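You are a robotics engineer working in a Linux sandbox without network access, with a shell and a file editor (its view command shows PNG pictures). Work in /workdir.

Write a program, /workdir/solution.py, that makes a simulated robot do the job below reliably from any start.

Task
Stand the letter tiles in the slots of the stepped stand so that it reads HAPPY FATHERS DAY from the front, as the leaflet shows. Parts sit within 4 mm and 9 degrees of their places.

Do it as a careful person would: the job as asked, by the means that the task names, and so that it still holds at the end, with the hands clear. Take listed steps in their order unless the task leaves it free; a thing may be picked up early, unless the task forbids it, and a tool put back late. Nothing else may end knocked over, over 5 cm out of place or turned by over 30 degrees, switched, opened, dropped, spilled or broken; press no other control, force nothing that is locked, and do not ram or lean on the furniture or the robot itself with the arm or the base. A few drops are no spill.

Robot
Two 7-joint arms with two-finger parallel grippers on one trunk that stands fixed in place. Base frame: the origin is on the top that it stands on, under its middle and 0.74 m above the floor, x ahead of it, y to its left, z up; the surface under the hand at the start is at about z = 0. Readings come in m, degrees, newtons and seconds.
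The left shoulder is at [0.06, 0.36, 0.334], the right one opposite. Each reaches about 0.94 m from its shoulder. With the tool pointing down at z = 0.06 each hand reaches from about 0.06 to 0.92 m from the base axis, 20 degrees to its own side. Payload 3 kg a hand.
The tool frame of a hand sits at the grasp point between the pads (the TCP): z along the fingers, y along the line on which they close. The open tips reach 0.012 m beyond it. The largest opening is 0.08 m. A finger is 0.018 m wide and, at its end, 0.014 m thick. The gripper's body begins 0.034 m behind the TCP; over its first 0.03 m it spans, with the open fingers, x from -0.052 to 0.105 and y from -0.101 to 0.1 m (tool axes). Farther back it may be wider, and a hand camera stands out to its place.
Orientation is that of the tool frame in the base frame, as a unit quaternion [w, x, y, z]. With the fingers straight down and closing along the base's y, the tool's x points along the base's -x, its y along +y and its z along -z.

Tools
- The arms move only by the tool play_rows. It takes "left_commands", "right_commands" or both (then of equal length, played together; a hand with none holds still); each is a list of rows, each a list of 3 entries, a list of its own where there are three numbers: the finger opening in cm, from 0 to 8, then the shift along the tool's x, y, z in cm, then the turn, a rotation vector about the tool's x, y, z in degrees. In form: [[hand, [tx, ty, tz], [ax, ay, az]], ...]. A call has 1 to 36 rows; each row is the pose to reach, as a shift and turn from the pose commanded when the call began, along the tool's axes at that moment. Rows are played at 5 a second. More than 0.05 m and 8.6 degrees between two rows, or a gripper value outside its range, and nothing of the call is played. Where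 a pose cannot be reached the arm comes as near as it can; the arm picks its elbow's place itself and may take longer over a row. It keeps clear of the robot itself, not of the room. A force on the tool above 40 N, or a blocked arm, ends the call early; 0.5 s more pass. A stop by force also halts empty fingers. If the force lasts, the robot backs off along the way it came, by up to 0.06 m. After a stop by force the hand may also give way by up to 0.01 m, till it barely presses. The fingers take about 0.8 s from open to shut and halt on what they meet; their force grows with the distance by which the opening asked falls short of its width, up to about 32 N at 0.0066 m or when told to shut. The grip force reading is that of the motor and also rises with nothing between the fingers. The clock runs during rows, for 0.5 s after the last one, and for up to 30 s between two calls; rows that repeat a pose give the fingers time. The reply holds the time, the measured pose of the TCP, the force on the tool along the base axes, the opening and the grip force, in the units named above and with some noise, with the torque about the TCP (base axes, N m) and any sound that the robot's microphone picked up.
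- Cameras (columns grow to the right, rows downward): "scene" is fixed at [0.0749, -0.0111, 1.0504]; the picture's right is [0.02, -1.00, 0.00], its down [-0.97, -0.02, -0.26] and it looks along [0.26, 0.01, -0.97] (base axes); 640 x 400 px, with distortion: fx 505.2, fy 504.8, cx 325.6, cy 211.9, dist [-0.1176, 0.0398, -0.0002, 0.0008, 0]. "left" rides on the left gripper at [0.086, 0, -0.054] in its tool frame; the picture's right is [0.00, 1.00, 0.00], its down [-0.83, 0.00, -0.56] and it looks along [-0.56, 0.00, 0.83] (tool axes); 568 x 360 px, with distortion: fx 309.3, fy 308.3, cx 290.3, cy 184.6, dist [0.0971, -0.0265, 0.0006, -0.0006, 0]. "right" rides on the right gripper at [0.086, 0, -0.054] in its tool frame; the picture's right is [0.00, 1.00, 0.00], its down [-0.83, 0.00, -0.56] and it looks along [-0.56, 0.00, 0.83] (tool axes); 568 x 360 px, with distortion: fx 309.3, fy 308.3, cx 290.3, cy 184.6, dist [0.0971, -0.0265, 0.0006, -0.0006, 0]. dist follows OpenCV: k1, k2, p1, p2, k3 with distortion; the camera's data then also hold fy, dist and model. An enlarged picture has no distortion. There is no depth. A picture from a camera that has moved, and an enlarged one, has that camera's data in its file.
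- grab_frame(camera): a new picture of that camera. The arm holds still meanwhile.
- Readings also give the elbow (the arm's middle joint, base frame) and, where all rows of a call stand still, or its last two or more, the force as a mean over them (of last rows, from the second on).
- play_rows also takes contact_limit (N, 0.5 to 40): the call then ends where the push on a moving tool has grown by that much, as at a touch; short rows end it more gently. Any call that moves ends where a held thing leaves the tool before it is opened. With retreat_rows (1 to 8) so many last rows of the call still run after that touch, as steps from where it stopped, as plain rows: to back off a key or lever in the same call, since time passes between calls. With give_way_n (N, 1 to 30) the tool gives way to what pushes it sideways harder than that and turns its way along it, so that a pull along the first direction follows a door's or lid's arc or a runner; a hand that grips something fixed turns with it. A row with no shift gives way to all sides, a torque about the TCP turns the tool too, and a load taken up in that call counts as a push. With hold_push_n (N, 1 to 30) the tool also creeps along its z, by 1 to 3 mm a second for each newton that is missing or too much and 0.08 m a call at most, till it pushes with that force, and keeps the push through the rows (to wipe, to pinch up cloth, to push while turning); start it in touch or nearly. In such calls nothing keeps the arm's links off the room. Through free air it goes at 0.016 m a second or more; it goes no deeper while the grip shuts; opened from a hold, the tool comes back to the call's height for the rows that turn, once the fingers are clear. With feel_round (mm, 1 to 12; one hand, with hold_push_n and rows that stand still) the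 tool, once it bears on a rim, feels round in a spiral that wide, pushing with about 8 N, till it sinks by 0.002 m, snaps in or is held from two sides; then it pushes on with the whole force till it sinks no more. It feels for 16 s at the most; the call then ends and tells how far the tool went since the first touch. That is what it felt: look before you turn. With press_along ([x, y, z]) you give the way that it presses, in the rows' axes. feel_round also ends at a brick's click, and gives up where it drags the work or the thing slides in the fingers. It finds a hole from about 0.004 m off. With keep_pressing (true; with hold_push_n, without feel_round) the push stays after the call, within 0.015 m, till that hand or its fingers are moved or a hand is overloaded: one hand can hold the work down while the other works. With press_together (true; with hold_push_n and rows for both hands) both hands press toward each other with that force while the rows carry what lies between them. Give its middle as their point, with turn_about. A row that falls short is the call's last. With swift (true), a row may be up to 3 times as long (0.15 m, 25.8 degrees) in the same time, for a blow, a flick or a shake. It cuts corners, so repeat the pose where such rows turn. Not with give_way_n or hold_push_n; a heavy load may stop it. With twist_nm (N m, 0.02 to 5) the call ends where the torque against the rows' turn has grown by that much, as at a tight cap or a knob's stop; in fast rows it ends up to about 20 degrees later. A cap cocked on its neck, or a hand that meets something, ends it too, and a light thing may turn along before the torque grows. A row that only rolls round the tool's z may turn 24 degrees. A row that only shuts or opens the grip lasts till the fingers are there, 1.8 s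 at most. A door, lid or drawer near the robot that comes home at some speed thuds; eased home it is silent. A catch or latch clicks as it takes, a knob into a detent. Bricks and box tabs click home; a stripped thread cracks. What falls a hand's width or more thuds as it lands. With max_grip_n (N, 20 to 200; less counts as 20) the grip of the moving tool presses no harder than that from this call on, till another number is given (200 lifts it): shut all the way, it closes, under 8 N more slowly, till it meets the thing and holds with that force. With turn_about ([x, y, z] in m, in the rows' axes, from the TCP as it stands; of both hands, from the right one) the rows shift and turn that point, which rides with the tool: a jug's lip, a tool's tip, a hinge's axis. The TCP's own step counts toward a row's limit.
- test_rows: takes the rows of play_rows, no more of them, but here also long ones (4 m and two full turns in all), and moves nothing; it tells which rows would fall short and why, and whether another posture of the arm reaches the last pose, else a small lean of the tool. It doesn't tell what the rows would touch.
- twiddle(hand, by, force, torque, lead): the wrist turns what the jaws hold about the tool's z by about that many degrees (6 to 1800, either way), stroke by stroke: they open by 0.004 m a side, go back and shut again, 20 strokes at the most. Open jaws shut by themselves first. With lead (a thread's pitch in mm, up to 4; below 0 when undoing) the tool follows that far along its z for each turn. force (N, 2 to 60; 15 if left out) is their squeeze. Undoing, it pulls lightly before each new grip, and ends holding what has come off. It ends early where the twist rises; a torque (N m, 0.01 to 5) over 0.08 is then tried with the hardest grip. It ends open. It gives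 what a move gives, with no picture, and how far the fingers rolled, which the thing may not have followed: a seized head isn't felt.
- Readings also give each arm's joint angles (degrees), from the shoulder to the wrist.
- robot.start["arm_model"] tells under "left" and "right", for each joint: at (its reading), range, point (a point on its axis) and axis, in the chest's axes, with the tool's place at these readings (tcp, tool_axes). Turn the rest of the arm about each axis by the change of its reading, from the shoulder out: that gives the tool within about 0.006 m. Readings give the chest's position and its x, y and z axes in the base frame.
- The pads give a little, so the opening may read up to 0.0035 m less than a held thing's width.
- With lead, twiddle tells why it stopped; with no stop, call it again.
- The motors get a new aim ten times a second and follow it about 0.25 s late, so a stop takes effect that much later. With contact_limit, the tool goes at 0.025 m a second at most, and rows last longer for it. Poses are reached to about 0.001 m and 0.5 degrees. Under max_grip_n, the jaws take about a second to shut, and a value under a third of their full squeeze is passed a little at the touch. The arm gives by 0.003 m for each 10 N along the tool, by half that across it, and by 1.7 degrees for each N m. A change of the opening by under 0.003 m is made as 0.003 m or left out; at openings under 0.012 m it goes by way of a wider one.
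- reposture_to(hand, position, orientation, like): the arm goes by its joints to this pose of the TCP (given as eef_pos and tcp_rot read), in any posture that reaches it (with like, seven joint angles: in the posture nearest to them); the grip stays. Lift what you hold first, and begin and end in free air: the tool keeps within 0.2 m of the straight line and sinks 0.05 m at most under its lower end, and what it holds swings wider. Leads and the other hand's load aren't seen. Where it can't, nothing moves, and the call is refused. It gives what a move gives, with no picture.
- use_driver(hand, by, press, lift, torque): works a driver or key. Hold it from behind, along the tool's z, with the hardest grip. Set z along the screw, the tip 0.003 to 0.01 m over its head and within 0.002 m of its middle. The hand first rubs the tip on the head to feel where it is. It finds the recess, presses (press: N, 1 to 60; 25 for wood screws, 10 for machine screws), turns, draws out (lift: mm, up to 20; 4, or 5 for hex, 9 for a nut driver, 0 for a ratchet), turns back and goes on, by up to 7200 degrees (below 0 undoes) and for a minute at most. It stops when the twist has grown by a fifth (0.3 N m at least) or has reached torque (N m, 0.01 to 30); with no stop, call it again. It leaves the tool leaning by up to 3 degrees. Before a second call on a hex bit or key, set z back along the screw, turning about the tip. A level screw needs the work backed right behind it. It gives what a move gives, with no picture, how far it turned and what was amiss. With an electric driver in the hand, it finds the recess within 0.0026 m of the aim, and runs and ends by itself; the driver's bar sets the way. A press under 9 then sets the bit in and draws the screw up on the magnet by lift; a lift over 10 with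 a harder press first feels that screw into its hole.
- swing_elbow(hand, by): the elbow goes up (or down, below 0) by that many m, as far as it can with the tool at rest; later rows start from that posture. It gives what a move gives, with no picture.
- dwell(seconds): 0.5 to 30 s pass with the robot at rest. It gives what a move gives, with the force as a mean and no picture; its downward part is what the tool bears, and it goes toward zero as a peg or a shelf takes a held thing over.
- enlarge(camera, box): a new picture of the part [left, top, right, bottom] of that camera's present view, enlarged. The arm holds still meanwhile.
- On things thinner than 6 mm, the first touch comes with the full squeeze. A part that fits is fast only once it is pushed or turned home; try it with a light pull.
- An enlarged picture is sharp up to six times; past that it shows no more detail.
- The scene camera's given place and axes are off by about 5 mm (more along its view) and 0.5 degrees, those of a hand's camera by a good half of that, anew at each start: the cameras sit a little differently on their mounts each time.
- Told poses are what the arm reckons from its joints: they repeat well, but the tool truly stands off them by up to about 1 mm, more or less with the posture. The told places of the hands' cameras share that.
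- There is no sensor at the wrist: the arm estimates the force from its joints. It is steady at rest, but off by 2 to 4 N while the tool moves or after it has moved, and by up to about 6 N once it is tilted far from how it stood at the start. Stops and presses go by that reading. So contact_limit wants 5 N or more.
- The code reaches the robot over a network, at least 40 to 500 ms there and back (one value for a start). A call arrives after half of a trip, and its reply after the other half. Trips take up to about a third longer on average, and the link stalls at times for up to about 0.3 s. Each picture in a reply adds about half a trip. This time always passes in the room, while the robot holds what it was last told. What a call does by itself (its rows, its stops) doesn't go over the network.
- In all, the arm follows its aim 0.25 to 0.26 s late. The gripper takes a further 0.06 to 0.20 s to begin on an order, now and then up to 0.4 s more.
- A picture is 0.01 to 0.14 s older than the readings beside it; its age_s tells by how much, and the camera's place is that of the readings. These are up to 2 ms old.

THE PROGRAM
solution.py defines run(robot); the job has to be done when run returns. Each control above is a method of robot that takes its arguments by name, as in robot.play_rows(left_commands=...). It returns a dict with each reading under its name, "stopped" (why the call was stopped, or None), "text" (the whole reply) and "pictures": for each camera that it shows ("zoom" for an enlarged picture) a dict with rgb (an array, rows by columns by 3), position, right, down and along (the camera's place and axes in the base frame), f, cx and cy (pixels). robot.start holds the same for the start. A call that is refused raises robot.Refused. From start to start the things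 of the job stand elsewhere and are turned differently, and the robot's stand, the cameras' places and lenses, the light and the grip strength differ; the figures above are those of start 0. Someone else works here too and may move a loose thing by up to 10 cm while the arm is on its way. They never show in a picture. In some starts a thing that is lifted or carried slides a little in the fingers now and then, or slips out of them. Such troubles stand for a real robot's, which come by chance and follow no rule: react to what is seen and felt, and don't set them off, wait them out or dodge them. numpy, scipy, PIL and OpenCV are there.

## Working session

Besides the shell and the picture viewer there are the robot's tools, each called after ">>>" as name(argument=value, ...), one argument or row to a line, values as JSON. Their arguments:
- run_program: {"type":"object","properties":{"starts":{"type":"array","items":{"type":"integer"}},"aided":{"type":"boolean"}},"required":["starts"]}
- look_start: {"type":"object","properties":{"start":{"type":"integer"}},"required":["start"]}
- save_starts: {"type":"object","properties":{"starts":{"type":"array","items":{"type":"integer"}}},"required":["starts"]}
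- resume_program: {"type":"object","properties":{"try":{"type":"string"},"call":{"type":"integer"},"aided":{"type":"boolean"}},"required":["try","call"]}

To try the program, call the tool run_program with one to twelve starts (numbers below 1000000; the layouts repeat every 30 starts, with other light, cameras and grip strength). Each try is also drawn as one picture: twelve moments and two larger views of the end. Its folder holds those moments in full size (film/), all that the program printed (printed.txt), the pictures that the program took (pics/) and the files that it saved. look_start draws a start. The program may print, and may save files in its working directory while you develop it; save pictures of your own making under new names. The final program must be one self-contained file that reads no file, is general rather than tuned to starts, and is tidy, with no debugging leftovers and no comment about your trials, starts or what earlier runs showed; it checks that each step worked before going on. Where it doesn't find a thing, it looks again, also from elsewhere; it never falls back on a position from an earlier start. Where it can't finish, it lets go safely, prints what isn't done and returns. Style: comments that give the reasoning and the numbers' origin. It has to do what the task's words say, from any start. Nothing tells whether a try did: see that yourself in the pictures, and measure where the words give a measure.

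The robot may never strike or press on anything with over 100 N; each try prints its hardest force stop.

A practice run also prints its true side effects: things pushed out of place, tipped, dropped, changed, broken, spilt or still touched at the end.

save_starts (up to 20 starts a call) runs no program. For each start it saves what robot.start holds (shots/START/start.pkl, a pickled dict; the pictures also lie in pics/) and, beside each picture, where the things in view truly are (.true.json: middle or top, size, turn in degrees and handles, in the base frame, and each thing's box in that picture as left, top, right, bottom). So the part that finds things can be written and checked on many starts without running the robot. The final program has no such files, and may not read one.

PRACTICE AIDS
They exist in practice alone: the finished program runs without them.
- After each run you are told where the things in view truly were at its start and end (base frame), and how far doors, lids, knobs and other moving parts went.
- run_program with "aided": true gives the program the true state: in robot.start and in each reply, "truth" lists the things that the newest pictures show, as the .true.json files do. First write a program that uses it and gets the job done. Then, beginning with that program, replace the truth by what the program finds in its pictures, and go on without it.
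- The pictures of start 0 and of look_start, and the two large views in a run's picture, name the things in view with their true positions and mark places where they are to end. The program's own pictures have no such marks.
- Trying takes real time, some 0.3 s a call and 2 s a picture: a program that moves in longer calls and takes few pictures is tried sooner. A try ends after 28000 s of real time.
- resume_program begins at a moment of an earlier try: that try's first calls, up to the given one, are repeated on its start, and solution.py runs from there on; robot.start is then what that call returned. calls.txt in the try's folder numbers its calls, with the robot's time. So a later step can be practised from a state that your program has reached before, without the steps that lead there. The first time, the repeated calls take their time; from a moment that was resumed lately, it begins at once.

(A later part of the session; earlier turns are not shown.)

```bash
cd /workdir && cat src/55_scene.py src/60_arm.py src/70_plan.py
```

```text
# ------------------------------------------------------------------------------- what is known


class Tile:
    def __init__(self, letter, frame):
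        self.letter = letter
        self.frame = frame          # where it was last seen or held
        self.resting = True         # whether it is known to rest there now
        self.read = False           # whether its letter has told which way round it is
        self.handled = False        # whether it has left its rack
        self.searches = 0           # how often it has been looked for in vain
        self.slot = None            # set once it is seen to be home
        self.grip_costs = np.c_[GRIP_COSTS, GRIP_COSTS]     # for the left and the right arm

    def tire(self, grip, side):
        """A grip that has been tried costs more from now on, as do those within some 35 degrees
        of it, so that what doesn't lead on isn't repeated for ever."""
        cosines = ((GRIPS[:, :3, :3] * GRIPS[grip, :3, :3]).sum((1, 2)) - 1) / 2
        self.grip_costs[:, side] += 0.4 * ramp(cosines, 0.8, 1)

    def orient(self, views, solids, margin=0.15):
        """Of the four ways round that look alike in outline, take the one that the letter
        shows, if it beats its upside-down twin by the margin. If the supposed front is blank,
        the letter must be on the other face; False if that belies an earlier reading."""
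        marks = np.fmax.reduce(np.array([[read_face(view, self.frame @ flip, self.letter, solids)
                                          for flip in FLIPS] for view in views], float))
        clear = (marks > 0.55) & (marks > np.nan_to_num(np.roll(marks, 2), nan=0.6) + margin)
        if clear.any():
            self.frame, self.read = self.frame @ FLIPS[np.where(clear, marks, 0).argmax()], True
        elif marks[0] < 0.3 and not marks[2] > 0.3:
            if self.read:
                return False
            self.frame = self.frame @ FLIPS[1]
        return True


class Room:
    """The things on the table."""

    def __init__(self):
        self.stand, self.racks, self.leaflet = None, Boxes(), Boxes()
        self.tiles, self.spots = [], np.zeros((0, 3))
        # Until the table has been seen, all of it is taken to be as high as the leaflet.
        self.unseen = Boxes.spanning((0.3, 0.9, -0.9, 0.9, 0, 0.27))

    def filled(self):
        return [tile.slot for tile in self.tiles if tile.slot]

    def move_stand(self, stand):
        self.stand = stand
        for tile in self.tiles:
            if tile.slot:
                tile.frame = stand @ seat(tile.slot)

    def slot_at(self, tile):
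        """The slot for its letter in which a tile sits, if any. It may lean by 8 degrees there."""
        for slot in SLOTS:
            far, angle = difference(tile.frame, self.stand @ seat(slot))
            if letter_of(slot) == tile.letter and far < 0.003 and angle < 9:
                return slot
        return None

    def in_the_way(self, tile):
        """Whether a tile lies loose on the stand or against it."""
        return (tile.resting and not tile.slot
                and STAND_BOXES.moved(self.stand).distance(tile.frame[:3, 3]) < 0.03)

    def woodwork(self):
        return self.racks + (Boxes() if self.stand is None else STAND_BOXES.moved(self.stand))

    def tile_boxes(self, letter=None):
        frames = [tile.frame for tile in self.tiles if tile.resting and letter in (None, tile.letter)]
        return Boxes(frames, [TILE] * len(frames))

    def solids(self):
        return self.woodwork() + self.leaflet + self.tile_boxes()

    def obstacles(self):
        return self.solids() + self.unseen + TABLE

    @contextlib.contextmanager
    def without(self, *tiles):
        """The room as it would be without these tiles."""
        kept, self.tiles = self.tiles, [tile for tile in self.tiles if tile not in tiles]
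        try:
            yield
        finally:
            self.tiles = kept

    def laid_down(self, frames):
        """Level poses, each brought to rest on what is under its middle. Of those that stand
        on end over woodwork, every other one is taken to be in a slot."""
        frames, wood = frames.copy(), self.woodwork()
        floor, depth = np.zeros(len(frames)), np.zeros(len(frames))
        for frame, half in zip(wood.frames, wood.halves):
            over = Boxes(frame, half).distance(frames[:, :3, 3] * [1, 1, 0]) < 0.001
            floor[over] = 2 * half[2]
            depth[over] = min(SLOT_DEPTH, 2 * half[2] - RACK_FLOOR)
        sunk = (abs(frames[:, 2, 2]) > 0.9) & (np.arange(len(frames)) % 2 == 0)
        frames[:, 2, 3] = floor - sunk * depth + abs(frames[:, 2, :3]) @ TILE
        return frames

# ------------------------------------------------------------------------------------- the arms

SIDES = ("left", "right")
SHOULDER = np.array([0.06, 0.36, 0.334])        # the left one
UPPER_ARM, FOREARM = 0.3266, 0.3928             # these four lengths follow from the arm model
WRIST_OFFSET, WRIST_BEHIND = 0.088, 0.207
FOREARM_RADIUS = 0.125                          # with the bow on its side, which may point any way
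CAMERA_AT, CAMERA_SLANT = np.array([0.086, 0.0, -0.054]), 34.0
MIDDLE = np.array([0.38, 0.0, 0.0])             # of the part of the table that both arms reach
TRAVEL = 0.125                                  # 14 mm over the tiles of the top step
HIGH = 0.40                                     # clear over the leaflets
READY = np.array([0.33, 0.08, HIGH])            # where the left hand starts its moves
# Its place out of the other's way. An arm that points ahead turns its shoulder's slim side to the rack.
PARK = np.array([0.30, 0.36, 0.75])
PALM = Boxes.spanning(
    (-0.025, 0.025, -0.101, 0.101, -0.055, -0.033), (-0.032, 0.032, -0.103, 0.103, -0.105, -0.055),
    (-0.052, -0.028, -0.018, 0.018, -0.081, -0.044), (0.025, 0.085, -0.015, 0.015, -0.092, -0.062),
    (-0.05, 0.05, -0.05, 0.05, -0.16, -0.1), (-0.065, 0.065, -0.065, 0.065, -0.27, -0.16),
) + Boxes(pose(turn("y", -CAMERA_SLANT), (0.093, 0, -0.065)), (0.013, 0.014, 0.013))
# The robot keeps its hands 105 mm from the axes of its arms' feet, 90 mm from the slimmer columns
# over them (both octagons here, with a margin), and away from its mast.
ROBOT = Boxes(*zip(*[
    (pose(turn("z", angle), SHOULDER * (1, side, 0) + UP * top / 2), (wide, 0.414 * wide, top / 2))
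    for angle in (0, 45, 90, 135) for side in (-1, 1) for wide, top in ((0.11, 0.2), (0.095, 0.42))
])) + Boxes.spanning((-0.1, 0.06, -0.06, 0.06, 0, 1.0))


class Mishap(Exception):
    """A step didn't work. The message tells what was seen or felt."""


def fingers(narrow, wide):
    """The space that the fingers take while they move between two openings."""
    parts = ((0.009, 0.014, -0.006, 0.012), (0.0095, 0.02, -0.015, -0.006),
             (0.011, 0.027, -0.034, -0.015))        # half width, thickness, from z, to z
    return Boxes.spanning(*[(-x, x, side * narrow / 2, side * (wide / 2 + thick), z0, z1)
                            for x, thick, z0, z1 in parts for side in (-1, 1)])


def shoulder(side):
    return SHOULDER * [1, 1 if side == "left" else -1, 1]


def posture(side, tools):
    """Joints 4 to 7 (degrees) for tool poses, and points along the forearm, with the elbow up as
    the arm likes to hold it. Each angle of joint 7 gives the wrist a place and so the forearm a
    direction; the right one is that at which the forearm is square to the axis of joint 6."""
    angles = np.arange(-225, 135, 4.0)
    x, y, z, at = np.moveaxis(tools[:, None, :3].astype(np.float32), 3, 0)
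    cos, sin = (f(np.radians(angles))[:, None].astype(np.float32) for f in (np.cos, np.sin))
    offset = -cos * x - np.sign(shoulder(side)[1]) * sin * y
    wrist = at - WRIST_BEHIND * z - WRIST_OFFSET * offset - shoulder(side)
    far, flat = np.linalg.norm(wrist, axis=2), np.linalg.norm(wrist[..., :2], axis=2)
    out = wrist * [1, 1, 0] / flat[..., None]

    def corner(a, b, opposite):
        return np.arccos(np.clip((a * a + b * b - opposite * opposite) / (2 * a * b), -1, 1))

    # The elbow's crank sets the forearm's axis 12.1 degrees off the line from elbow to wrist,
    # and makes joint 4 read 26.7 degrees when the arm is stretched.
    slope = np.arctan2(wrist[..., 2], flat) - corner(FOREARM, far, UPPER_ARM) - np.radians(12.1)
    forearm = out * np.cos(slope)[..., None] + UP * np.sin(slope)[..., None]
    axis = np.cross(offset, z)
    skew = (forearm * axis).sum(2)
    joints = np.degrees([np.radians(206.7) - corner(UPPER_ARM, FOREARM, far),
                         np.arccos(np.clip((axis * np.cross(UP, out)).sum(2), -1, 1)),
                         np.arctan2((forearm * offset).sum(2), (forearm * z).sum(2)),
                         np.radians(angles) + 0 * far])
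    best = (np.arange(len(tools)),
            np.where(skew * np.roll(skew, -1, 1) <= 0, joints[1], np.inf).argmin(1))
    points = shoulder(side) + wrist[best] - np.multiply.outer((0, 0.1, 0.2), forearm[best])
    return joints[:, best[0], best[1]], points


def strain(side, tools, obstacles):
    """0 for poses that the arm reaches with ease, more near its limits, inf beyond them. Past
    about 160 degrees at joint 4 the arm comes close to itself and swings its elbow aside."""
    if len(tools) > 2000:
        return np.concatenate([strain(side, half, obstacles) for half in np.array_split(tools, 2)])
    (q4, q5, q6, q7), forearm = posture(side, tools)
    room = obstacles.distance(forearm).min(0) - FOREARM_RADIUS
    within = ((45 < q4) & (q4 < 166) & (q5 < 100) & (-22 < q6) & (q6 < 165)
              & (-198 < q7) & (q7 < 108) & (room > 0))
    return np.where(within, ramp(q4, 152, 166) + 0.3 * ramp(q4, 70, 45) + 0.5 * ramp(q5, 50, 100)
                    + 0.3 * ramp(q6, 5, -22) + 0.3 * ramp(abs(q7 + 45), 135, 153)
                    + 0.5 * ramp(room, 0.03, 0), np.inf)


def line(start, goal, step=0.045, degrees=7.5):
    """Poses along the straight way, the start left out."""
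    far, angle = difference(start, goal)
    count = int(max(far / step, angle / degrees)) + 1
    share = np.arange(1, count + 1)[:, None] / count
    return start @ nudge(share * step_of(inverse(start) @ goal))


def sweep(side, start, goal, step=0.045, degrees=7.5):
    """Like line, but the hand spins the way round that keeps joint 7 within its range. The
    orientation is split into a yaw and a lean, and each goes evenly from end to end."""
    ends = []
    for tool, q7 in zip((start, goal), posture(side, np.array([start, goal]))[0][3]):
        axis = np.cross(-UP, tool[:3, 2])
        lean = axis / np.sinc(np.arccos(np.clip(-tool[2, 2], -1, 1)) / np.pi)
        ahead = -Rotation.from_rotvec(-lean).apply(tool[:3, 0])
        out = tool[:3, 3] - shoulder(side)
        near = np.arctan2(out[1], out[0]) + np.sign(shoulder(side)[1]) * np.radians(q7)
        yaw = near + (np.arctan2(ahead[1], ahead[0]) - near + np.pi) % (2 * np.pi) - np.pi
        ends.append(np.r_[tool[:3, 3], lean, yaw])
    change = ends[1] - ends[0]
    count = int(max(np.linalg.norm(change[:3]) / step,
                    np.degrees(np.linalg.norm(change[3:6]) + abs(change[6])) / degrees)) + 1
    way = ends[0] + np.arange(1, count + 1)[:, None] / count * change
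    return nudge(way[:, :6]) @ pose(pointing_down(np.degrees(way[:, 6])))


class Arm:
    def __init__(self, robot, side):
        self.robot, self.side, self.camera = robot, side, Camera()
        self.note(robot.start)
        self.aim, self.opening = self.tool, 0.08    # what was last commanded
        self.grip = None                            # the width of the tile that is held
        self.load = Boxes()                         # that tile, in the tool's axes
        self.parked = False

    def note(self, reply):
        w, x, y, z = reply[f"{self.side}_tcp_rot"]
        self.tool = pose(Rotation.from_quat([x, y, z, w]).as_matrix(), reply[f"{self.side}_eef_pos"])
        self.width = reply[f"{self.side}_grip_width"]
        self.joints, self.stopped = reply[f"{self.side}_joint angles"], reply.get("stopped")

    def photo(self):
        picture = self.robot.grab_frame(camera=self.side)["pictures"][self.side]
        # A millimetre wider than they are, as the camera's place is only that well known.
        shape = fingers(self.width - 0.001, self.width + 0.002).moved(self.tool)
        return View(picture, self.camera, shape)

    def rows(self, path):
        rows, turned = [], np.zeros(3)
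        for step in (step_of(inverse(self.aim) @ tool) for tool in path):
            # Past half a turn, the rotation vector goes on growing instead of jumping round.
            longer = step[3:] * (1 - 2 * np.pi / max(np.linalg.norm(step[3:]), 1e-9))
            turned = min(step[3:], longer, key=lambda vector: np.linalg.norm(vector - turned))
            rows.append([100 * self.opening, (100 * step[:3]).tolist(), np.degrees(turned).tolist()])
        return {f"{self.side}_commands": rows}

    def reaches(self, path):
        return "fall short" not in self.robot.test_rows(**self.rows(path[:36]))["text"]

    def holds(self):
        """The pads give by up to 3.5 mm."""
        return self.grip is not None and -0.0045 < self.width - self.grip < 0.0015

    def arrive(self, reply, goal):
        """Take in the reply to a move; whether the hand got to its goal."""
        self.note(reply)
        far, angle = difference(self.tool, goal)
        arrived = not self.stopped and far < 0.003 and angle < 2
        # Rows count from the commanded pose, which isn't told. Each arrival scatters by
        # 0.3 mm about it, so half of a miss is put down to a wrong idea of that pose.
        self.aim = goal @ nudge(step_of(inverse(goal) @ self.tool) / 2) if arrived else self.tool
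        if self.grip and ("left the tool" in (self.stopped or "") or not self.holds()):
            self.grip = None
            raise Mishap("the tile left the fingers")
        return arrived

    def play(self, path, **options):
        """Follow the poses; False if that ended early. A call turns by 150 degrees at most."""
        parts = [path[first:first + 20] for first in range(0, len(path), 20)]
        return all(self.arrive(self.robot.play_rows(**self.rows(part), **options), part[-1])
                   for part in parts)

    def feel(self, *goals, limit=7):
        """Go straight to the poses, ready to stop at a touch. The force reading is off by up to
        4 N in motion, so the limit can't be much lower. At 11 mm a second even the bare palm
        meets wood softly."""
        path = [line(a, b, 0.0022, 2) for a, b in zip((self.aim,) + goals, goals)]
        return self.play(np.concatenate(path), contact_limit=limit)

    def feel_round(self):
        """Let the held tile feel for its slot. The slot takes it from 0.6 mm off without that."""
        self.play(np.array([self.aim] * 2), hold_push_n=6, feel_round=3.5,
                  press_along=(-UP @ self.aim[:3, :3]).tolist())

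    def set_fingers(self, opening):
        self.opening = opening
        self.play(np.array([self.aim] * 2))

    def shape(self):
        return PALM + fingers(self.width, max(self.width, self.opening)) + self.load

    def putting(self, frame, height=0.0):
        """The tool's pose that holds the tile that high over a pose."""
        return raised(frame, height) @ inverse(self.load.frames[0])

    def lifted(self, tool, shape, extra=0.0):
        """The pose straight above, at which the lowest point is at the height for travel."""
        return raised(tool, max(0, TRAVEL + extra - shape.moved(tool).corners()[:, 2].min()))

    def way(self, start, goal, obstacles, shape):
        """Ways up, across and down that keep clear of the obstacles, as their four corners.
        Nothing on the table overhangs, so the space above a clear pose is clear."""
        for extra in (0, 0.03, 0.08, 0.16, HIGH - TRAVEL):
            up, over = (self.lifted(tool, shape, extra) for tool in (start, goal))
            across = sweep(self.side, up, over, 0.02)
            if (shape.gap(across, obstacles + ROBOT).min() > 0.008
                    and obstacles.distance(posture(self.side, across)[1]).min() > FOREARM_RADIUS):
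                yield start, up, over, goal

    def path(self, corners, *pace):
        start, up, over, goal = corners
        legs = (line(start, up, *pace), sweep(self.side, up, over, *pace), line(over, goal, *pace))
        ends = zip(corners, corners[1:])
        return np.concatenate([leg for leg, (a, b) in zip(legs, ends) if not np.allclose(a, b)]
                              or [goal[None]])

    def route(self, start, goal, obstacles, shape, before=()):
        """The first way that the robot agrees to go (after the poses `before`), or None."""
        for corners in self.way(start, goal, obstacles, shape):
            if self.reaches(list(before) + list(self.path(corners, 0.15, 45))):
                return corners
        return None

    def go(self, goal, obstacles):
        """Travel to a pose in free air; False, with nothing moved, if there is no way. Things
        may have been moved, so the hand feels its way down from the height of travel."""
        corners = self.route(self.aim, goal, obstacles, self.shape())
        if corners is None:
            return False
        safe = self.lifted(goal, self.shape())
        self.play(self.path(corners[:3] + (safe,)))
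        if self.got_near(safe) and not np.allclose(safe, goal):
            self.feel(goal)
        if not self.got_near(goal):
            raise Mishap("the arm stopped on its way")
        return True

    def got_near(self, goal):
        """Near the ends of its reach the arm may miss a pose by some millimetres."""
        far, angle = difference(self.tool, goal)
        return not self.stopped and far < 0.008 and angle < 4

    def get_ready(self, obstacles):
        """Go to READY. Straight moves let the elbow drift, till the arm is caught between its
        joints' ends, so it is set upright there. Only there, high up and far from the wall, is it
        safe to go by the joints: the hand may swing 0.2 m off its line."""
        place = READY * np.sign(shoulder(self.side))
        ready, self.parked = pose(pointing_down(0), place), False
        for _ in range(12):
            way = place - self.aim[:3, 3]
            nearer = [pose(at=way * (share, share, 1)) @ self.aim for share in (1, 0.6, 0.3)]
            if any(self.go(goal, obstacles) for goal in [ready] + nearer):
                break
            self.feel(pose(at=0.03 * way / max(np.linalg.norm(way), 0.03)) @ self.aim)
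        if self.tool[2, 3] < HIGH - 0.1:
            raise Mishap(f"the {self.side} arm has no way out")
        q4, _, q6, q7 = posture(self.side, ready[None])[0][:, 0]
        upright = np.array([-yaw_of(READY - SHOULDER), -28, 0, q4, 0, q6, q7])
        if abs(upright - self.joints).max() > 15:
            x, y, z, w = Rotation.from_matrix(ready[:3, :3]).as_quat()
            self.arrive(self.robot.reposture_to(hand=self.side, position=place.tolist(),
                                                orientation=[w, x, y, z], like=upright.tolist()), ready)

    def park(self, obstacles):
        self.get_ready(obstacles)
        self.parked = self.go(pose(pointing_down(0), PARK * np.sign(shoulder(self.side))), obstacles)

# ------------------------------------------------------------------------ choosing grips and moves

PLAY = 0.010            # the fingers open this much wider than the tile, to take it and to let go
# How far above its seat a tile may be let go. Between two neighbours there is no room for the
# fingers, so the tile is held by its top 7.5 mm, set 2.5 mm into the slot and left to sink home.
LET_GO = np.array([0.001, 0.003, 0.005, 0.0065, 0.0075, 0.0085, 0.009])


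CHANCE = np.random.default_rng(0)


def all_grips():
    """Tool poses in the tile's axes, with the widths gripped and costs: little contact costs
    more, and so does a grip in which the camera can't see the tile's letter."""
    pad = grid(np.linspace(-0.0085, 0.0085, 18), [0], np.linspace(-0.0055, 0.0115, 18))
    tips = np.array([[-0.009, 0, 0.012], [0.009, 0, 0.012]])
    grips = []
    for closing, entry, across in itertools.permutations(range(3)):
        # A tile that lies flat leaves the fingertips 1.2 mm over the table at the least.
        depths = (0.005, 0.0068) if entry == 1 else (0.0075, 0.014)
        shifts = (0,) if across == 1 else np.array([-1, 0, 1]) * (TILE[across] - 0.011)
        for side, hand, lean, depth, shift in itertools.product(
                (-1, 1), (-1, 1), (0, -10, 10, -20, 20, -30, 30, -45, 45, -60, 60), depths, shifts):
            y, z = np.eye(3)[closing] * hand, -np.eye(3)[entry] * side
            rot = np.c_[np.cross(y, z), y, z] @ turn("y", lean)
            at = z * (depth - TILE[entry] - (tips @ rot.T @ z).max())
            points = pad @ rot.T + at
            sunk = points[abs(points[:, entry]) < TILE[entry]]
            slide = np.eye(3)[across] * (shift - sunk[:, across].mean())
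            area = (abs(sunk + slide) < TILE)[:, [entry, across]].all(1).sum()      # square mm
            blind = -(rot @ CAMERA_AT + at)[1] < 0.03
            grips.append((pose(rot, at + slide), 2 * TILE[closing],
                          25 / area + 15 * abs(shift) + 0.2 * blind + 0.4 * (closing == 1)))
    return [np.array(column) for column in zip(*grips)]


GRIPS, GRIP_WIDTHS, GRIP_COSTS = all_grips()


def hand_costs(tools, widths, obstacles, least=0.0005):
    """For each tool pose, and the left and the right arm, what speaks against opening and
    closing the fingers there; inf where the hand has no room or the arm can't reach."""
    lean = np.degrees(np.arccos(np.clip(-tools[:, 2, 2], -1, 1)))
    gap = np.full(len(tools), -1.0)
    for width in np.unique(widths):
        some = np.nonzero((widths == width) & (lean < 62))[0]
        shape = PALM + fingers(width, width + PLAY)
        some = some[shape.gap(tools[some], TABLE, least) >= least]
        gap[some] = shape.gap(tools[some], obstacles + ROBOT, 0.006)
    costs, fits = np.full((len(tools), 2), np.inf), gap >= least
    costs[fits] = np.stack([strain(side, tools[fits], obstacles) for side in SIDES], 1)
    return costs + (0.5 * (lean / 45) ** 2 + 0.3 * ramp(gap, 0.006, 0.001)
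                    + 2 * ramp(gap, 0.0008, -0.001))[:, None]


def slot_costs(home, grips, widths, obstacles, least=0.0005):
    """For each grip and arm, the cost of putting a tile at its home pose, and where to let go."""
    tools = (raised(home, LET_GO)[:, None] @ grips).reshape(-1, 4, 4)
    costs = hand_costs(tools, np.tile(widths, len(LET_GO)), obstacles, least)
    costs = costs.reshape(len(LET_GO), -1, 2) + (LET_GO / LET_GO[-1])[:, None, None] ** 2
    return costs.min(0), LET_GO[costs.argmin(0)]


class Planner:
    """Ranks the moves that bring a tile to a slot. A move takes the tile with one grip and puts
    it into the slot or on the table; each costs 1 and what speaks against its two ends."""

    def __init__(self, room, tile, slot):
        with room.without(tile):
            self.obstacles = room.obstacles()
        self.room, self.tile, self.slot, self.seat = room, tile, slot, room.stand @ seat(slot)
        self.into_slot = slot_costs(self.seat, GRIPS, GRIP_WIDTHS, self.obstacles)[0]

    def table_costs(self, places, grips, widths):
        tools = (places[:, None] @ grips).reshape(-1, 4, 4)
        costs = hand_costs(tools, np.tile(widths, len(places)), self.obstacles)
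        return costs.reshape(len(places), len(grips), 2)

    def room_at(self, spots):
        """The distance from points on the table to the nearest thing, up to 0.1 m."""
        with self.room.without(self.tile):
            return np.minimum((self.room.solids() + self.room.unseen + ROBOT).distance(spots), 0.1)

    def table(self):
        """Ways to rest a tile on the roomiest spots of the table, and the cost from each of them
        to the slot. That is worked back from the slot, for up to four more moves."""
        spots, free = self.room.spots, self.room_at(self.room.spots)
        merit = (free > 0.03) * (free + 0.3 * np.minimum(spots[:, 0], 0.3))
        places = [np.zeros((0, 4, 4))]
        while len(places) <= 8 and merit.max(initial=0) > 0:
            spot = spots[merit.argmax()]
            merit[np.linalg.norm(spots - spot, axis=1) < 0.07] = 0
            places.append((level_poses(spot[:1], spot[1:2], np.arange(0, 360, 30))[:, None]
                           @ RESTING).reshape(-1, 4, 4))
        places = np.concatenate(places)
        places[:, 2, 3] = abs(places[:, 2, :3]) @ TILE
        there = self.table_costs(places, GRIPS, GRIP_WIDTHS)
        holding, onward = self.into_slot, np.full(len(places), np.inf)
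        for _ in range(4):
            # The higher a tile stands, the sooner it topples.
            onward = 1 + 10 * places[:, 2, 3] + (there + holding + self.tile.grip_costs).min((1, 2))
            by_table = (there + onward[:, None, None]).min(0, initial=np.inf)
            holding = np.minimum(self.into_slot, by_table)
        return places, there, np.minimum(onward, 20)        # a slot may be blocked only for now

    def taking(self, frame):
        """The cost of taking a tile at that pose with each grip and arm. The open fingers come
        down straight, so they have to miss the tile on that way."""
        costs = hand_costs(frame @ GRIPS, GRIP_WIDTHS, self.obstacles) + self.tile.grip_costs
        for width, height in itertools.product(np.unique(GRIP_WIDTHS), (0.01, 0.02, 0.035)):
            some = np.nonzero((GRIP_WIDTHS == width) & np.isfinite(costs).any(1))[0]
            shape = PALM + fingers(width + PLAY, width + PLAY)
            costs[some[shape.gap(raised(frame @ GRIPS[some], height), Boxes(frame, TILE)) < 0.001]] = np.inf
        return 1 + costs

    def moves(self, by_table):
        """(cost, arm, grip's number, pose to put the tile in, whether that is the slot)."""
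        taking = self.taking(self.tile.frame)
        found = [(cost, side, grip, self.seat, True)
                 for (grip, side), cost in np.ndenumerate(taking + self.into_slot) if cost < np.inf]
        if by_table:
            places, there, onward = self.table
            costs = taking + there + onward[:, None, None]
            for place, grip, side in zip(*np.unravel_index(np.argsort(costs, None)[:300], costs.shape)):
                if costs[place, grip, side] < np.inf:
                    found.append((costs[place, grip, side], side, grip, places[place], False))
        return sorted(found, key=lambda move: move[0])

    def table_places(self, side, grip, width):
        """The best places on the table for a tile that is held already."""
        places, _, onward = self.table
        costs = self.table_costs(places, grip[None], np.array([width]))[:, 0, side]
        order = np.argsort(costs + onward)
        return places[order[np.isfinite(costs[order])]]

    def touches(self, count=20000):
        """Tool poses, drawn by chance, that rest the shut fingers on the tile's upper face, and
        their leans. The fingers' flat ends slide on a tile, but one finger's outer edge takes it
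        along, so the hand is rolled by 10 degrees or more."""
        frame = self.tile.frame
        axis, points = abs(frame[2, :3]).argmax(), CHANCE.uniform(-0.6, 0.6, (count, 3))
        points[:, axis] = np.sign(frame[2, axis])
        toward, lean, yaw = CHANCE.uniform(0, (360, 55, 360), (count, 3)).T
        rots = turn("z", toward) @ turn("y", lean) @ pointing_down(yaw)
        lowest = np.clip(-10 * rots[:, 2], -1, 1) * (0.009, 0.014, 0.012)
        tools = pose(rots, apply(frame, points * TILE) - (rots @ lowest[..., None])[..., 0])
        rolled = abs(rots[:, 2, 1]) > np.sin(np.radians(10))
        return tools[rolled], lean[rolled]

    def shoves(self):
        """For a tile that no grip can reach: ways to drag it with the fingertips, as (arm, first
        tool pose, last tool pose). Those that end where it can be gripped come first, then those
        that give it most room; chance adds enough that a vain drag isn't just repeated. The tile
        may rub on things by 4 mm, as it is free to turn."""
        frame, shape, (tools, lean) = self.tile.frame, PALM + fingers(0, 0), self.touches()
        gap = shape.gap(tools, self.obstacles + ROBOT, 0.005)
        tools, costs = tools[gap > 0.0015], ((lean / 45) ** 2 + ramp(gap, 0.005, 0))[gap > 0.0015]
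        costs = costs + [strain(side, tools, self.obstacles) for side in SIDES]
        best = np.argsort(costs.min(0) + CHANCE.uniform(0, 2, len(tools)))[:150]
        tools, costs, found = tools[best], costs[:, best], []
        for yaw, length in grid(np.arange(0, 360, 22.5), (0.012, 0.025, 0.045, 0.07)):
            way = pose(at=np.linspace(0, length, 6)[:, None] * turn("z", yaw)[:, 0])
            rub = Boxes(raised(frame, 0.003), TILE - 0.002).gap(way, self.obstacles)
            gap = shape.gap((way[:, None] @ tools).reshape(-1, 4, 4), self.obstacles + ROBOT, 0.002)
            clear = gap.reshape(len(way), -1).min(0) > 0.0015
            if rub.min() < min(rub[0], 0) - 0.002 or not clear.any():
                continue
            end = self.room.laid_down(np.array([squared(way[-1] @ frame)] * 2))[1]
            rest = (min(self.taking(end).min(), 8) - 60 * self.room_at(end[:3, 3] * [1, 1, 0])
                    + 20 * length + CHANCE.uniform(0, 1))
            for side, cost in enumerate(np.where(clear, costs + rest, np.inf)):
                tool = tools[cost.argmin()]
                found.append((cost.min(), side, tool, way[-1] @ tool))
        return [way[1:] for way in sorted(found, key=lambda way: way[0]) if way[0] < np.inf]
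```

```bash
cd /workdir && cat src/80_job.py
```

```text
# -------------------------------------------------------------------------------------- the job

# Every other slot of a row comes first, while the fingers have room on both sides of it.
ORDER = sorted(SLOTS, key=lambda slot: (slot[0], slot[1] % 2, slot[1]))
PATIENCE = 30       # steps for a slot; it takes one to three, and a drop takes some four more
# One view tells little about a tile's distance, so what is known beforehand has to fix that.
# A tile in or on a slot is where the slot is, and only its height and its lean are in doubt.
IN_SLOT = doubts((0.0005, 0.0005, 0.003), (2, 2, 1.5))


def rest_doubt(frame):
    """A tile that rests squarely keeps its height; one that leans on something may not."""
    return level_doubt(0.003, 5) if abs(frame[2, :3]).max() > 0.9999 else free_doubt(0.001, 3)


def grip_doubt(tool, across, degrees):
    """Between the pads a tile may slide down, and it may be off across that or turned."""
    level = np.cross(tool[:3, 1], UP) / np.linalg.norm(tool[:2, 1])
    return doubts((across, 0.0005, 0.003), (0.3, degrees, 0.3),
                  np.c_[level, tool[:3, 1], np.cross(level, tool[:3, 1])])


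class Job:
    def __init__(self, robot):
        self.robot, self.room = robot, Room()
        self.arms = [Arm(robot, side) for side in SIDES]
        self.arm = self.arms[1]

    # ---- looking

    def use(self, arm):
        """One arm works at a time, from a good posture, while the other is parked."""
        for other in self.arms:
            if other is not arm and not other.parked:
                other.park(self.room.obstacles())
        self.arm = arm
        # Joint 3 reads 0 with the elbow up; joint 5 passes 100 degrees when the wrist flips.
        if arm.parked or abs(arm.joints[2]) > 25 or abs(arm.joints[4]) > 100:
            arm.get_ready(self.room.obstacles())

    def look(self, target, distance, yaw=0.0, slant=25.0, either=True):
        """A view of the target, along about that yaw and that many degrees off straight down.
        The other arm takes it if this one can't."""
        options = grid(np.arange(-180, 180, 15), np.arange(5, 60, 8), (1, 1.2, 1.5))
        yaws, slants = yaw + options[:, 0], options[:, 1]
        rots = pointing_down(yaws, CAMERA_SLANT - slants)
        eyes = target - rots @ turn("y", -CAMERA_SLANT)[:, 2] * distance * options[:, 2:]
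        tools, obstacles = pose(rots, eyes - rots @ CAMERA_AT), self.room.obstacles()
        costs = abs(options[:, 0]) / 45 + abs(slants - slant) / 20 + 3 * (options[:, 2] - 1)
        costs += 2 * np.isfinite(self.room.woodwork().first_hit(target + 0.002 * UP, eyes))
        for arm in sorted(self.arms, key=lambda arm: arm is not self.arm)[:1 + either]:
            total = costs + strain(arm.side, tools, obstacles)
            total[arm.shape().gap(tools, obstacles + ROBOT) < 0.02] = np.inf
            for _ in range(8):
                best = total.argmin()
                if total[best] == np.inf:
                    break
                self.use(arm)
                if arm.go(tools[best], obstacles):
                    return arm.photo()
                total[np.linalg.norm(eyes - eyes[best], axis=1) < 0.05] = np.inf
        raise Mishap("no arm can look at that place")

    def others(self):
        """What may hide a part of the stand, or be taken for one."""
        loose = [tile.frame for tile in self.room.tiles if tile.resting and not tile.slot]
        return (self.room.leaflet + self.room.racks + Boxes(loose, [TILE] * len(loose))
                + self.arm.load.moved(self.arm.tool))

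    def locate_stand(self):
        """Find the stand anew from high above, wherever it is; gives that view."""
        filled = self.room.filled()
        for shift in ((0, 0, 0), (0.08, 0.06, 0), (0.08, -0.06, 0), (-0.06, 0, 0)):
            view = self.look(MIDDLE + shift, 0.56, slant=13, either=False)
            stand, share, _ = fit_stand(view, find_stand(view, filled, self.others()),
                                        level_doubt(0.004, 2), self.others(), filled)
            if share > 0.55:
                self.room.move_stand(stand)
                return view
        raise Mishap("the stand isn't to be seen")

    def track_stand(self, view, search=True):
        """Take the stand as this close view shows it, errors of the arm's posture and all, so
        that they cancel against those of a tile in the same view. False if it isn't there, nor,
        with a search, within a centimetre or so."""
        room, doubt = self.room, doubts((0.001, 0.001, 0.0005), (0.1, 0.1, 0.35))
        stand, share, _ = fit_stand(view, levelled(room.stand), doubt, self.others(), room.filled())
        if share < 0.65 and search:
            guess = find_stand(view, room.filled(), self.others(), room.stand)
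            stand, share, _ = fit_stand(view, guess, doubt, self.others(), room.filled())
        if share >= 0.65:
            room.move_stand(stand)
        return share >= 0.65

    def calibrate(self, top):
        """The camera sits some millimetres off its told place. Its true place is the one that
        makes the stand come out the same from all sides. False if the views don't agree."""
        stand, views, traces = self.room.stand, [top], []
        inward = -np.sign(shoulder(self.arm.side)[1])
        # Views that all aimed at one point would leave the camera's roll open.
        for along, yaw, slant in ((0.1, -45, 20), (-0.1, -45, 20), (-0.08, 45, 35), (0.08, 135, 15)):
            target = apply(stand, np.array([[along, 0, STEP_TOP[1]]]))[0]
            views.append(self.look(target, 0.29, inward * yaw, slant, False))
        for view in views:
            traces += fit_stand(view, find_stand(view, (), self.others(), stand),
                                free_doubt(0.005, 0.5), self.others(), ())[2]
        stand, change, share = adjust(views, traces, stand, level_doubt(0.01, 2),
                                      free_doubt(0.004, 0.4))
        if share > 0.8:
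            top.camera.mount = top.camera.mount @ change
            self.room.move_stand(stand)
        return share > 0.8

    def map_table(self, top):
        room = self.room
        for shift in (0, 0.15, -0.15):
            racks = find_racks(top, room.stand)
            ahead = self.look(MIDDLE + (0.18, shift, 0.08), 0.45, slant=29, either=False)
            leaflet = find_leaflet([top, ahead], room.woodwork() + racks)
            if leaflet is not None and len(racks.frames) == 2:
                break
            top = self.locate_stand()
        else:
            raise Mishap("the racks and the leaflet aren't to be seen")
        room.racks, room.leaflet = racks, leaflet
        # Another leaflet stands beyond the racks on the left, and the wall is behind them both.
        far, left, _ = racks.corners().max(0)
        room.unseen = Boxes.spanning((far, 0.9, left + 0.1, 0.9, 0, 0.28),
                                     (leaflet.corners()[:, 0].max(), 0.9, -0.9, 0.9, 0, 0.6))
        # Beyond the racks the table may end.
        room.spots = bare_spots(top, room.solids(), np.sort(racks.frames[:, 1, 3]) + (-0.04, 0.04))

    def survey(self):
        """Calibrate both cameras, and find everything. Each looks at the rack across from it."""
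        room, views = self.room, []
        for arm in self.arms[::-1]:
            self.use(arm)
            for _ in range(3):
                top = self.locate_stand()
                if not len(room.racks.frames):
                    self.map_table(top)
                if self.calibrate(top):
                    break
            else:
                raise Mishap("the views of the stand don't agree")
            inward = -np.sign(shoulder(arm.side)[1])
            rack = max(room.racks.frames[:, :3, 3], key=lambda place: inward * place[1])
            views += [self.look(rack + 0.02 * UP, 0.3, inward * yaw, slant, False)
                      for yaw, slant in ((45, 30), (110, 20))]
        cells = grid(np.arange(-0.1, 0.1, 0.004), np.arange(-0.085, 0.085, 0.004), (0.025, 0.038))
        cells = apply(room.racks.frames, cells).reshape(-1, 3)
        letters = "".join(WORDS)
        for letter in sorted(set(letters), reverse=True):
            found = search_tiles(views, letter, letters.count(letter), room, cells, in_rack=True)
            for number in range(letters.count(letter)):
                # Until its letter is read, a tile is taken to stand upright and face the robot.
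                tile = Tile(letter, pose(turn("z", -90), MIDDLE))
                tile.resting = number < len(found)
                if tile.resting:
                    tile.frame = turned_like(found[number][0], tile.frame)
                    tile.orient(views, room.solids())
                room.tiles.append(tile)

    def find(self, tile):
        """Look for a tile that isn't where it was: round there first, then all over the table."""
        room, last = self.room, tile.frame[:3, 3] * [1, 1, 0]
        tile.searches += 1
        self.locate_stand()     # what has moved the tile may have moved that too
        places = grid((0.22, 0.42), (-0.3, 0, 0.3), [0])
        for place in [last, *sorted(places, key=lambda place: np.linalg.norm(place - last))]:
            yaws = np.array([-60, 60]) + 60 * (tile.searches - 1)
            views = [self.look(place, 0.34, yaw, 15) for yaw in yaws]
            cells = place + grid(*[np.arange(-0.2, 0.2, 0.006)] * 2, np.arange(0.005, 0.12, 0.006))
            liking = 0.3 + np.exp(-((cells - last)[:, :2] ** 2).sum(1) / 0.12 ** 2)
            for frame, _ in search_tiles(views, tile.letter, 2, room, cells, liking, 0.3):
                top = frame[:3, 3] + UP * (abs(frame[2, :3]) @ TILE)
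                views = [self.look(top, 0.18, yaw, 28) for yaw in (-100, 0, 100)]
                cells = frame[:3, 3] + grid(*[np.arange(-0.03, 0.03, 0.004)] * 3)
                for frame, _ in search_tiles(views, tile.letter, 1, room, cells):
                    tile.frame = turned_like(frame, tile.frame)
                    tile.read, tile.searches = False, 0
                    tile.orient(views, room.solids())
                    tile.resting = tile.handled = True
                    return
        raise Mishap(f"the {tile.letter} isn't to be seen")

    def see(self, tile, view, doubt, lifts=(0,)):
        """Refine a tile's pose in a view; False if it isn't there. It may be higher or lower.
        A view that shows next to nothing of its place changes nothing."""
        with self.room.without(tile):
            distance = np.linalg.norm(view.eye - tile.frame[:3, 3])
            evidence = Evidence(view, tile.letter, self.room, distance)
            if evidence.cover(tile.frame[None])[1] < 0.00015:
                return True
            seeds = raised(tile.frame, np.repeat(lifts, 6 // len(lifts)))
            frame, grade = match_tile([evidence], seeds, doubt, self.room, tile.frame)
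            if grade < 0.5:
                return False
            tile.frame = frame
            return tile.orient([view], self.room.solids())

    def claim(self, tile):
        """Count a tile as home if it sits in a slot for its letter, and the letter has been seen
        to be the right way round. A jammed tile or one on the rim is 5 mm or more too high."""
        room, views = self.room, []
        for aside, slant in ((0, 30), (20, 45), (-20, 45)):
            if tile.resting and room.slot_at(tile) and not tile.read:
                yaw = yaw_of(room.stand[:3, 1]) + aside
                views.append(self.look(tile.frame[:3, 3] + 0.01 * UP, 0.18, yaw, slant))
                self.track_stand(views[-1])
                tile.resting = self.see(tile, views[-1], IN_SLOT)
        if views and not tile.read:
            with room.without(tile):
                tile.orient(views, room.solids(), margin=0)
        if tile.resting and room.slot_at(tile):
            tile.slot = room.slot_at(tile)
            tile.frame = room.stand @ seat(tile.slot)

    def inspect(self):
        """Look over the stand from the front, a half at a time. A tile that isn't home any more
        loses its claim; True if none did."""
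        room, before = self.room, len(self.room.filled())
        for half in (-1, 1):
            for _ in range(2):
                target = apply(room.stand, np.array([[half * 0.06, 0, STEP_TOP[2] + 0.04]]))[0]
                view = self.look(target, 0.22, yaw_of(room.stand[:3, 1]), 35)
                if self.track_stand(view):
                    break
                self.locate_stand()
            for tile in room.tiles:
                if tile.slot and (mouth(tile.slot)[0] > 0) == (half > 0):
                    tile.resting = self.see(tile, view, IN_SLOT)
                    tile.slot = room.slot_at(tile) if tile.resting else None
        return len(room.filled()) == before

    # ---- handling

    def choose(self, slot):
        """The planner of a tile for the slot, and its next move as the robot has agreed to make
        it. The move is None if no grip reaches the tile."""
        tiles = [tile for tile in self.room.tiles
                 if tile.letter == letter_of(slot) and tile.resting and not tile.slot]
        # A tile that is on its way goes on. Of two that can go straight to the slot the more
        # awkward is taken, as later slots are harder to get at.
        handled = [tile for tile in tiles if tile.handled]
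        planners = [Planner(self.room, tile, slot)
                    for tile in list(filter(self.room.in_the_way, handled)) or handled or tiles]
        direct = {p: min([move[0] for move in p.moves(False)], default=np.inf) for p in planners}
        planners.sort(key=lambda p: (direct[p] > 3.3, -min(direct[p], 3.3)))
        # Working out the moves by way of the table takes seconds, and none costs less than 3.6.
        for by_table, planner in itertools.product((True,) if handled else (False, True), planners):
            move = self.agreed(planner, [move for move in planner.moves(by_table)
                                         if by_table or move[0] < 3.6])
            if move:
                return planner, move
        return planners[0] if planners else None, None

    def make_way(self, planner):
        """For a tile that lies where the hand has no room: the planner and the move that take a
        neighbour out of its slot, if the nearest three are all that stands in the way."""
        room, tile = self.room, planner.tile
        apart = {other: difference(other.frame, tile.frame)[0] for other in room.tiles if other.slot}
        near = [other for other in sorted(apart, key=apart.get)[:3] if apart[other] < 0.075]
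        with room.without(*near):
            if np.isinf(Planner(room, tile, planner.slot).taking(tile.frame)).all():
                return planner, None
        for other in (Planner(room, other, other.slot) for other in near):
            move = self.agreed(other, [move for move in other.moves(True) if not move[-1]])
            if move:
                tile.resting = False        # it may be leaning on that neighbour
                return other, move
        return planner, None

    def agreed(self, planner, moves):
        """The first of the moves that the robot agrees to make, with its arm in use; or None."""
        tile, refused = planner.tile, []
        for _, side, grip, place, into_slot in moves:
            ends = tile.frame @ GRIPS[grip], raised(place, 0.009) @ GRIPS[grip]
            if len(refused) == 30 or any(
                    side == other and far < 0.004 and angle < 5 for other, tool in refused
                    for far, angle in (difference(tool, end) for end in ends)):
                continue
            problem = self.rehearse(self.arms[side], ends, GRIP_WIDTHS[grip], planner)
            if problem is None or into_slot and problem is ends[1]:
                tile.tire(grip, side)
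            if problem is None:
                return grip, place, into_slot
            refused.append((side, problem))
        return None

    def rehearse(self, arm, ends, width, planner):
        """None if the robot agrees to go to both poses in turn; else the one it won't go to."""
        self.use(arm)
        start, before, shape = arm.aim, [], PALM + fingers(width, width + PLAY)
        for end in ends:
            corners = arm.route(start, end, planner.obstacles, shape, before)
            if corners is None:
                return end
            start, before = end, arm.path(corners, 0.15, 45)
        return None

    def pick(self, planner, grip):
        arm, tile, width = self.arm, planner.tile, GRIP_WIDTHS[grip]
        arm.opening = width + PLAY
        if not arm.go(raised(tile.frame @ GRIPS[grip], 0.06), self.room.obstacles()):
            raise Mishap(f"the hand can't get over the {tile.letter}")
        before = tile.frame
        if not self.see(tile, arm.photo(), rest_doubt(before)):
            tile.resting, tile.slot = False, None
            raise Mishap(f"the {tile.letter} isn't where it was")
        tool = tile.frame @ GRIPS[grip]
        costs = hand_costs(tool[None], np.array([width]), planner.obstacles, -0.0005)
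        if difference(before, tile.frame)[1] > 90 or np.isinf(costs).all():
            raise Mishap(f"the {tile.letter} needs another grip")
        tile.resting, tile.handled, tile.slot = False, True, None
        if not arm.feel(raised(tool, 0.055), tool):
            raise Mishap(f"the hand met something on its way to the {tile.letter}")
        arm.set_fingers(0)
        arm.grip = width
        if not arm.holds():
            arm.grip = None
            raise Mishap(f"the fingers closed to {1000 * arm.width:.0f} mm on the {tile.letter}")
        # The fingers push the tile to their middle and square to their pads.
        held = squared(inverse(arm.tool) @ tile.frame, np.eye(3)[1])
        arm.load = Boxes(pose(held[:3, :3], held[:3, 3] * [1, 0, 1]), TILE)
        return arm.feel(raised(arm.aim, 0.012), limit=15)

    def measure(self, tile, view, in_the_open=True):
        """Find how the tile sits in the fingers now. Where others may hide its foot, only a slide
        can be told. If nothing near the expected pose fits, it may have been twisted; if nothing
        fits at all, the fingers still tell that it is there, and it is left to the touch."""
        arm = self.arm
        likely = (0.0012, 1.5) if in_the_open else (0.00015, 0.15)
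        for doubt in (grip_doubt(arm.tool, *likely), grip_doubt(arm.tool, 0.004, 12)):
            tile.frame = arm.tool @ arm.load.frames[0]
            if self.see(tile, view, doubt, (0, -0.004, -0.008)):
                arm.load = Boxes(inverse(arm.tool) @ tile.frame, TILE)
                return

    def insert(self, tile, slot):
        """Put the held tile into the slot and let go; False if this grip can't do that."""
        arm, room, side = self.arm, self.room, self.arms.index(self.arm)

        def over(height):
            return arm.putting(room.stand @ seat(slot), height)

        def height():
            return (arm.tool @ arm.load.frames[0] - room.stand @ seat(slot))[2, 3]

        def in_line():      # if not, the hand has to turn on a way that is checked
            return difference(arm.aim, over(0))[1] < 10

        def let_go_height():
            costs, heights = slot_costs(room.stand @ seat(slot), inverse(arm.load.frames),
                                        np.array([arm.grip]), room.obstacles(), -0.001)
            return heights[0, side] if costs[0, side] < np.inf else None

        near = SLOT_DEPTH + 0.004
        for _ in range(4):
            # First from the height of travel, where it does no harm if the stand has moved.
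            if not arm.go(arm.lifted(over(0.035), arm.shape()), room.obstacles()):
                return False
            view = arm.photo()
            self.measure(tile, view)
            if not self.track_stand(view):
                self.locate_stand()
                continue
            let_go = let_go_height()
            if let_go is None:
                return False
            if not (in_line() and arm.feel(arm.lifted(over(0.035), arm.shape()), over(near))):
                continue
            # A closer view corrects the aim, unless the higher steps hide too much from it.
            view = arm.photo()
            if self.track_stand(view, search=False):
                self.measure(tile, view, in_the_open=False)
            if not in_line():
                continue
            # Heights are known to about 1 mm. A tile that grazes the chamfer often goes in at the
            # second go. Feeling round needs room under the fingers, as it presses hard on wood.
            deep = let_go < SLOT_DEPTH / 2
            if not arm.feel(over(near), over(let_go - 0.001), limit=6):
                arm.feel(over(let_go - 0.001), limit=6)
            if deep and height() > SLOT_DEPTH / 2:
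                arm.feel_round()
            if height() < max(let_go + 0.0015, SLOT_DEPTH / 2):
                view = self.release(tile, room.stand @ seat(slot))
                self.track_stand(view, search=False)
                tile.frame = room.stand @ seat(slot)
                self.confirm(tile, view, IN_SLOT, (0, 0.005))
                return True
            arm.play(line(arm.aim, raised(arm.aim, near), 0.005))
        return False

    def set_down(self, tile, places):
        """Stand or lay the held tile on the first of these places that the arm can get to."""
        arm, obstacles = self.arm, self.room.obstacles()
        for _ in range(2):
            for place in places:
                if (arm.route(arm.aim, arm.putting(place), obstacles, arm.shape())
                        and arm.go(arm.putting(place, 0.03), obstacles)):
                    self.measure(tile, arm.photo())
                    place = turned_like(place, tile.frame)      # its letter may have been read
                    if (difference(place, tile.frame)[1] < 10
                            or arm.go(arm.putting(place, 0.03), obstacles)):
                        arm.feel(arm.putting(place, 0.02), arm.putting(place, -0.0005), limit=6)
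                        self.confirm(tile, self.release(tile, place), rest_doubt(place))
                        return
            arm.get_ready(obstacles)
        raise Mishap(f"there is no place to set the {tile.letter} down")

    def release(self, tile, place):
        """Let go and back off, slowly at first; gives a view from there."""
        arm = self.arm
        width, arm.grip, arm.load = arm.grip, None, Boxes()
        tile.frame, tile.resting = place, True
        arm.set_fingers(width + PLAY)
        arm.play(np.r_[line(arm.aim, raised(arm.aim, 0.02), 0.01), [raised(arm.aim, 0.06)]])
        return arm.photo()

    def confirm(self, tile, view, doubt, lifts=(0,)):
        tile.resting = self.see(tile, view, doubt, lifts)
        if not tile.resting:
            raise Mishap(f"the {tile.letter} didn't stay where it was put")

    def withdraw(self, tile):
        """After a mishap: open the hand and rise. A tile that is still held is first lowered
        till it touches something."""
        arm = self.arm
        with contextlib.suppress(Mishap):
            if arm.grip:
                arm.feel(raised(arm.aim, -arm.shape().moved(arm.aim).corners()[:, 2].min()), limit=6)
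        if len(arm.load.frames):
            tile.frame = arm.tool @ arm.load.frames[0]
        arm.grip, arm.load = None, Boxes()
        if arm.opening == 0:
            arm.set_fingers(min(0.08, arm.width + PLAY))
        arm.play(line(arm.aim, arm.lifted(arm.aim, arm.shape()), 0.02))

    def move(self, planner, grip, place, into_slot):
        """Take the tile into the slot or, as planned or failing that, to the table."""
        arm, tile, slot, origin = self.arm, planner.tile, planner.slot, planner.tile.frame
        if not self.pick(planner, grip):
            raise Mishap(f"the {tile.letter} is caught")
        try:
            if into_slot and self.insert(tile, slot):
                return
        except Mishap:
            if not arm.grip:
                raise
        places = (Planner(self.room, tile, slot) if into_slot else planner).table_places(
            self.arms.index(arm), inverse(arm.load.frames[0]), arm.grip)
        self.set_down(tile, [place] * (not into_slot) + [*places[:20], origin])

    def shove(self, planner):
        """Drag a tile that no grip reaches to a roomier place; False if that can't be done."""
        tile = planner.tile
        for side, first, last in planner.shoves()[:30]:
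            if self.rehearse(self.arms[side], (first, last), 0, planner) is None:
                break
        else:
            return False
        arm = self.arm
        arm.opening = 0
        if not arm.go(raised(first, 0.03), self.room.obstacles()):
            return False
        tile.resting = False
        if arm.feel(raised(first, -0.005), limit=5):
            raise Mishap(f"the fingertips didn't touch the {tile.letter}")
        # The arm gives 0.3 mm for each newton, so this presses with some 6 N.
        arm.feel(raised(arm.aim, -0.002), limit=12)
        arm.feel(last @ inverse(first) @ arm.aim, limit=12)
        tile.frame = last @ inverse(first) @ tile.frame
        arm.play(line(arm.aim, arm.lifted(arm.aim, arm.shape()), 0.02))
        return True

    def advance(self, slot):
        """Take one step toward filling the slot; False if there is none."""
        # A lost tile is an unknown obstacle, so it comes first whatever its letter.
        tile = next((t for t in self.room.tiles if not t.resting and t.searches < 2), None)
        if tile:
            self.find(tile)
        else:
            planner, move = self.choose(slot)
            if planner is None:
                return False
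            if move is None and planner.tile.handled:
                planner, move = self.make_way(planner)
            tile = planner.tile
            try:
                if move is None:
                    return tile.handled and self.shove(planner)
                self.move(planner, *move)
            except (Mishap, self.robot.Refused):
                self.withdraw(tile)
                raise
        self.claim(tile)
        return True

    def work(self):
        """Fill the slots in their order, but first see to a tile that lies loose on the stand.
        A slot that has used up its patience gets a second turn after all the others."""
        self.survey()
        room, steps = self.room, collections.Counter()
        while True:
            empty = [slot for slot in ORDER
                     if slot not in room.filled() and steps[slot] < 2 * PATIENCE]
            if not empty:
                if self.inspect():
                    return
                continue
            loose = [tile.letter for tile in room.tiles if tile.handled and room.in_the_way(tile)]
            slot = min(empty, key=lambda s: (steps[s] >= PATIENCE, letter_of(s) not in loose))
            steps[slot] += 1
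            try:
                if steps[slot] % 8 == 0:        # a tile may have been knocked into the way unseen
                    self.inspect()
                elif not self.advance(slot):
                    steps[slot] += 8
            except (Mishap, self.robot.Refused) as trouble:
                print(f"{WORDS[slot[0]]}, letter {slot[1] + 1}: {trouble}")

    def stand_back(self):
        for arm in sorted(self.arms, key=lambda arm: arm is not self.arm):
            if not arm.parked:
                arm.park(self.room.obstacles())


def run(robot):
    job = Job(robot)
    for step in (job.work, job.stand_back):
        try:
            step()
        except (Mishap, robot.Refused) as trouble:
            print("Stopped:", trouble)
    missing = [f"{letter_of(slot)} of {WORDS[slot[0]]}" for slot in SLOTS
               if slot not in job.room.filled()]
    print("Not in place: " + ", ".join(missing) if missing else "The stand reads " + " ".join(WORDS))
```

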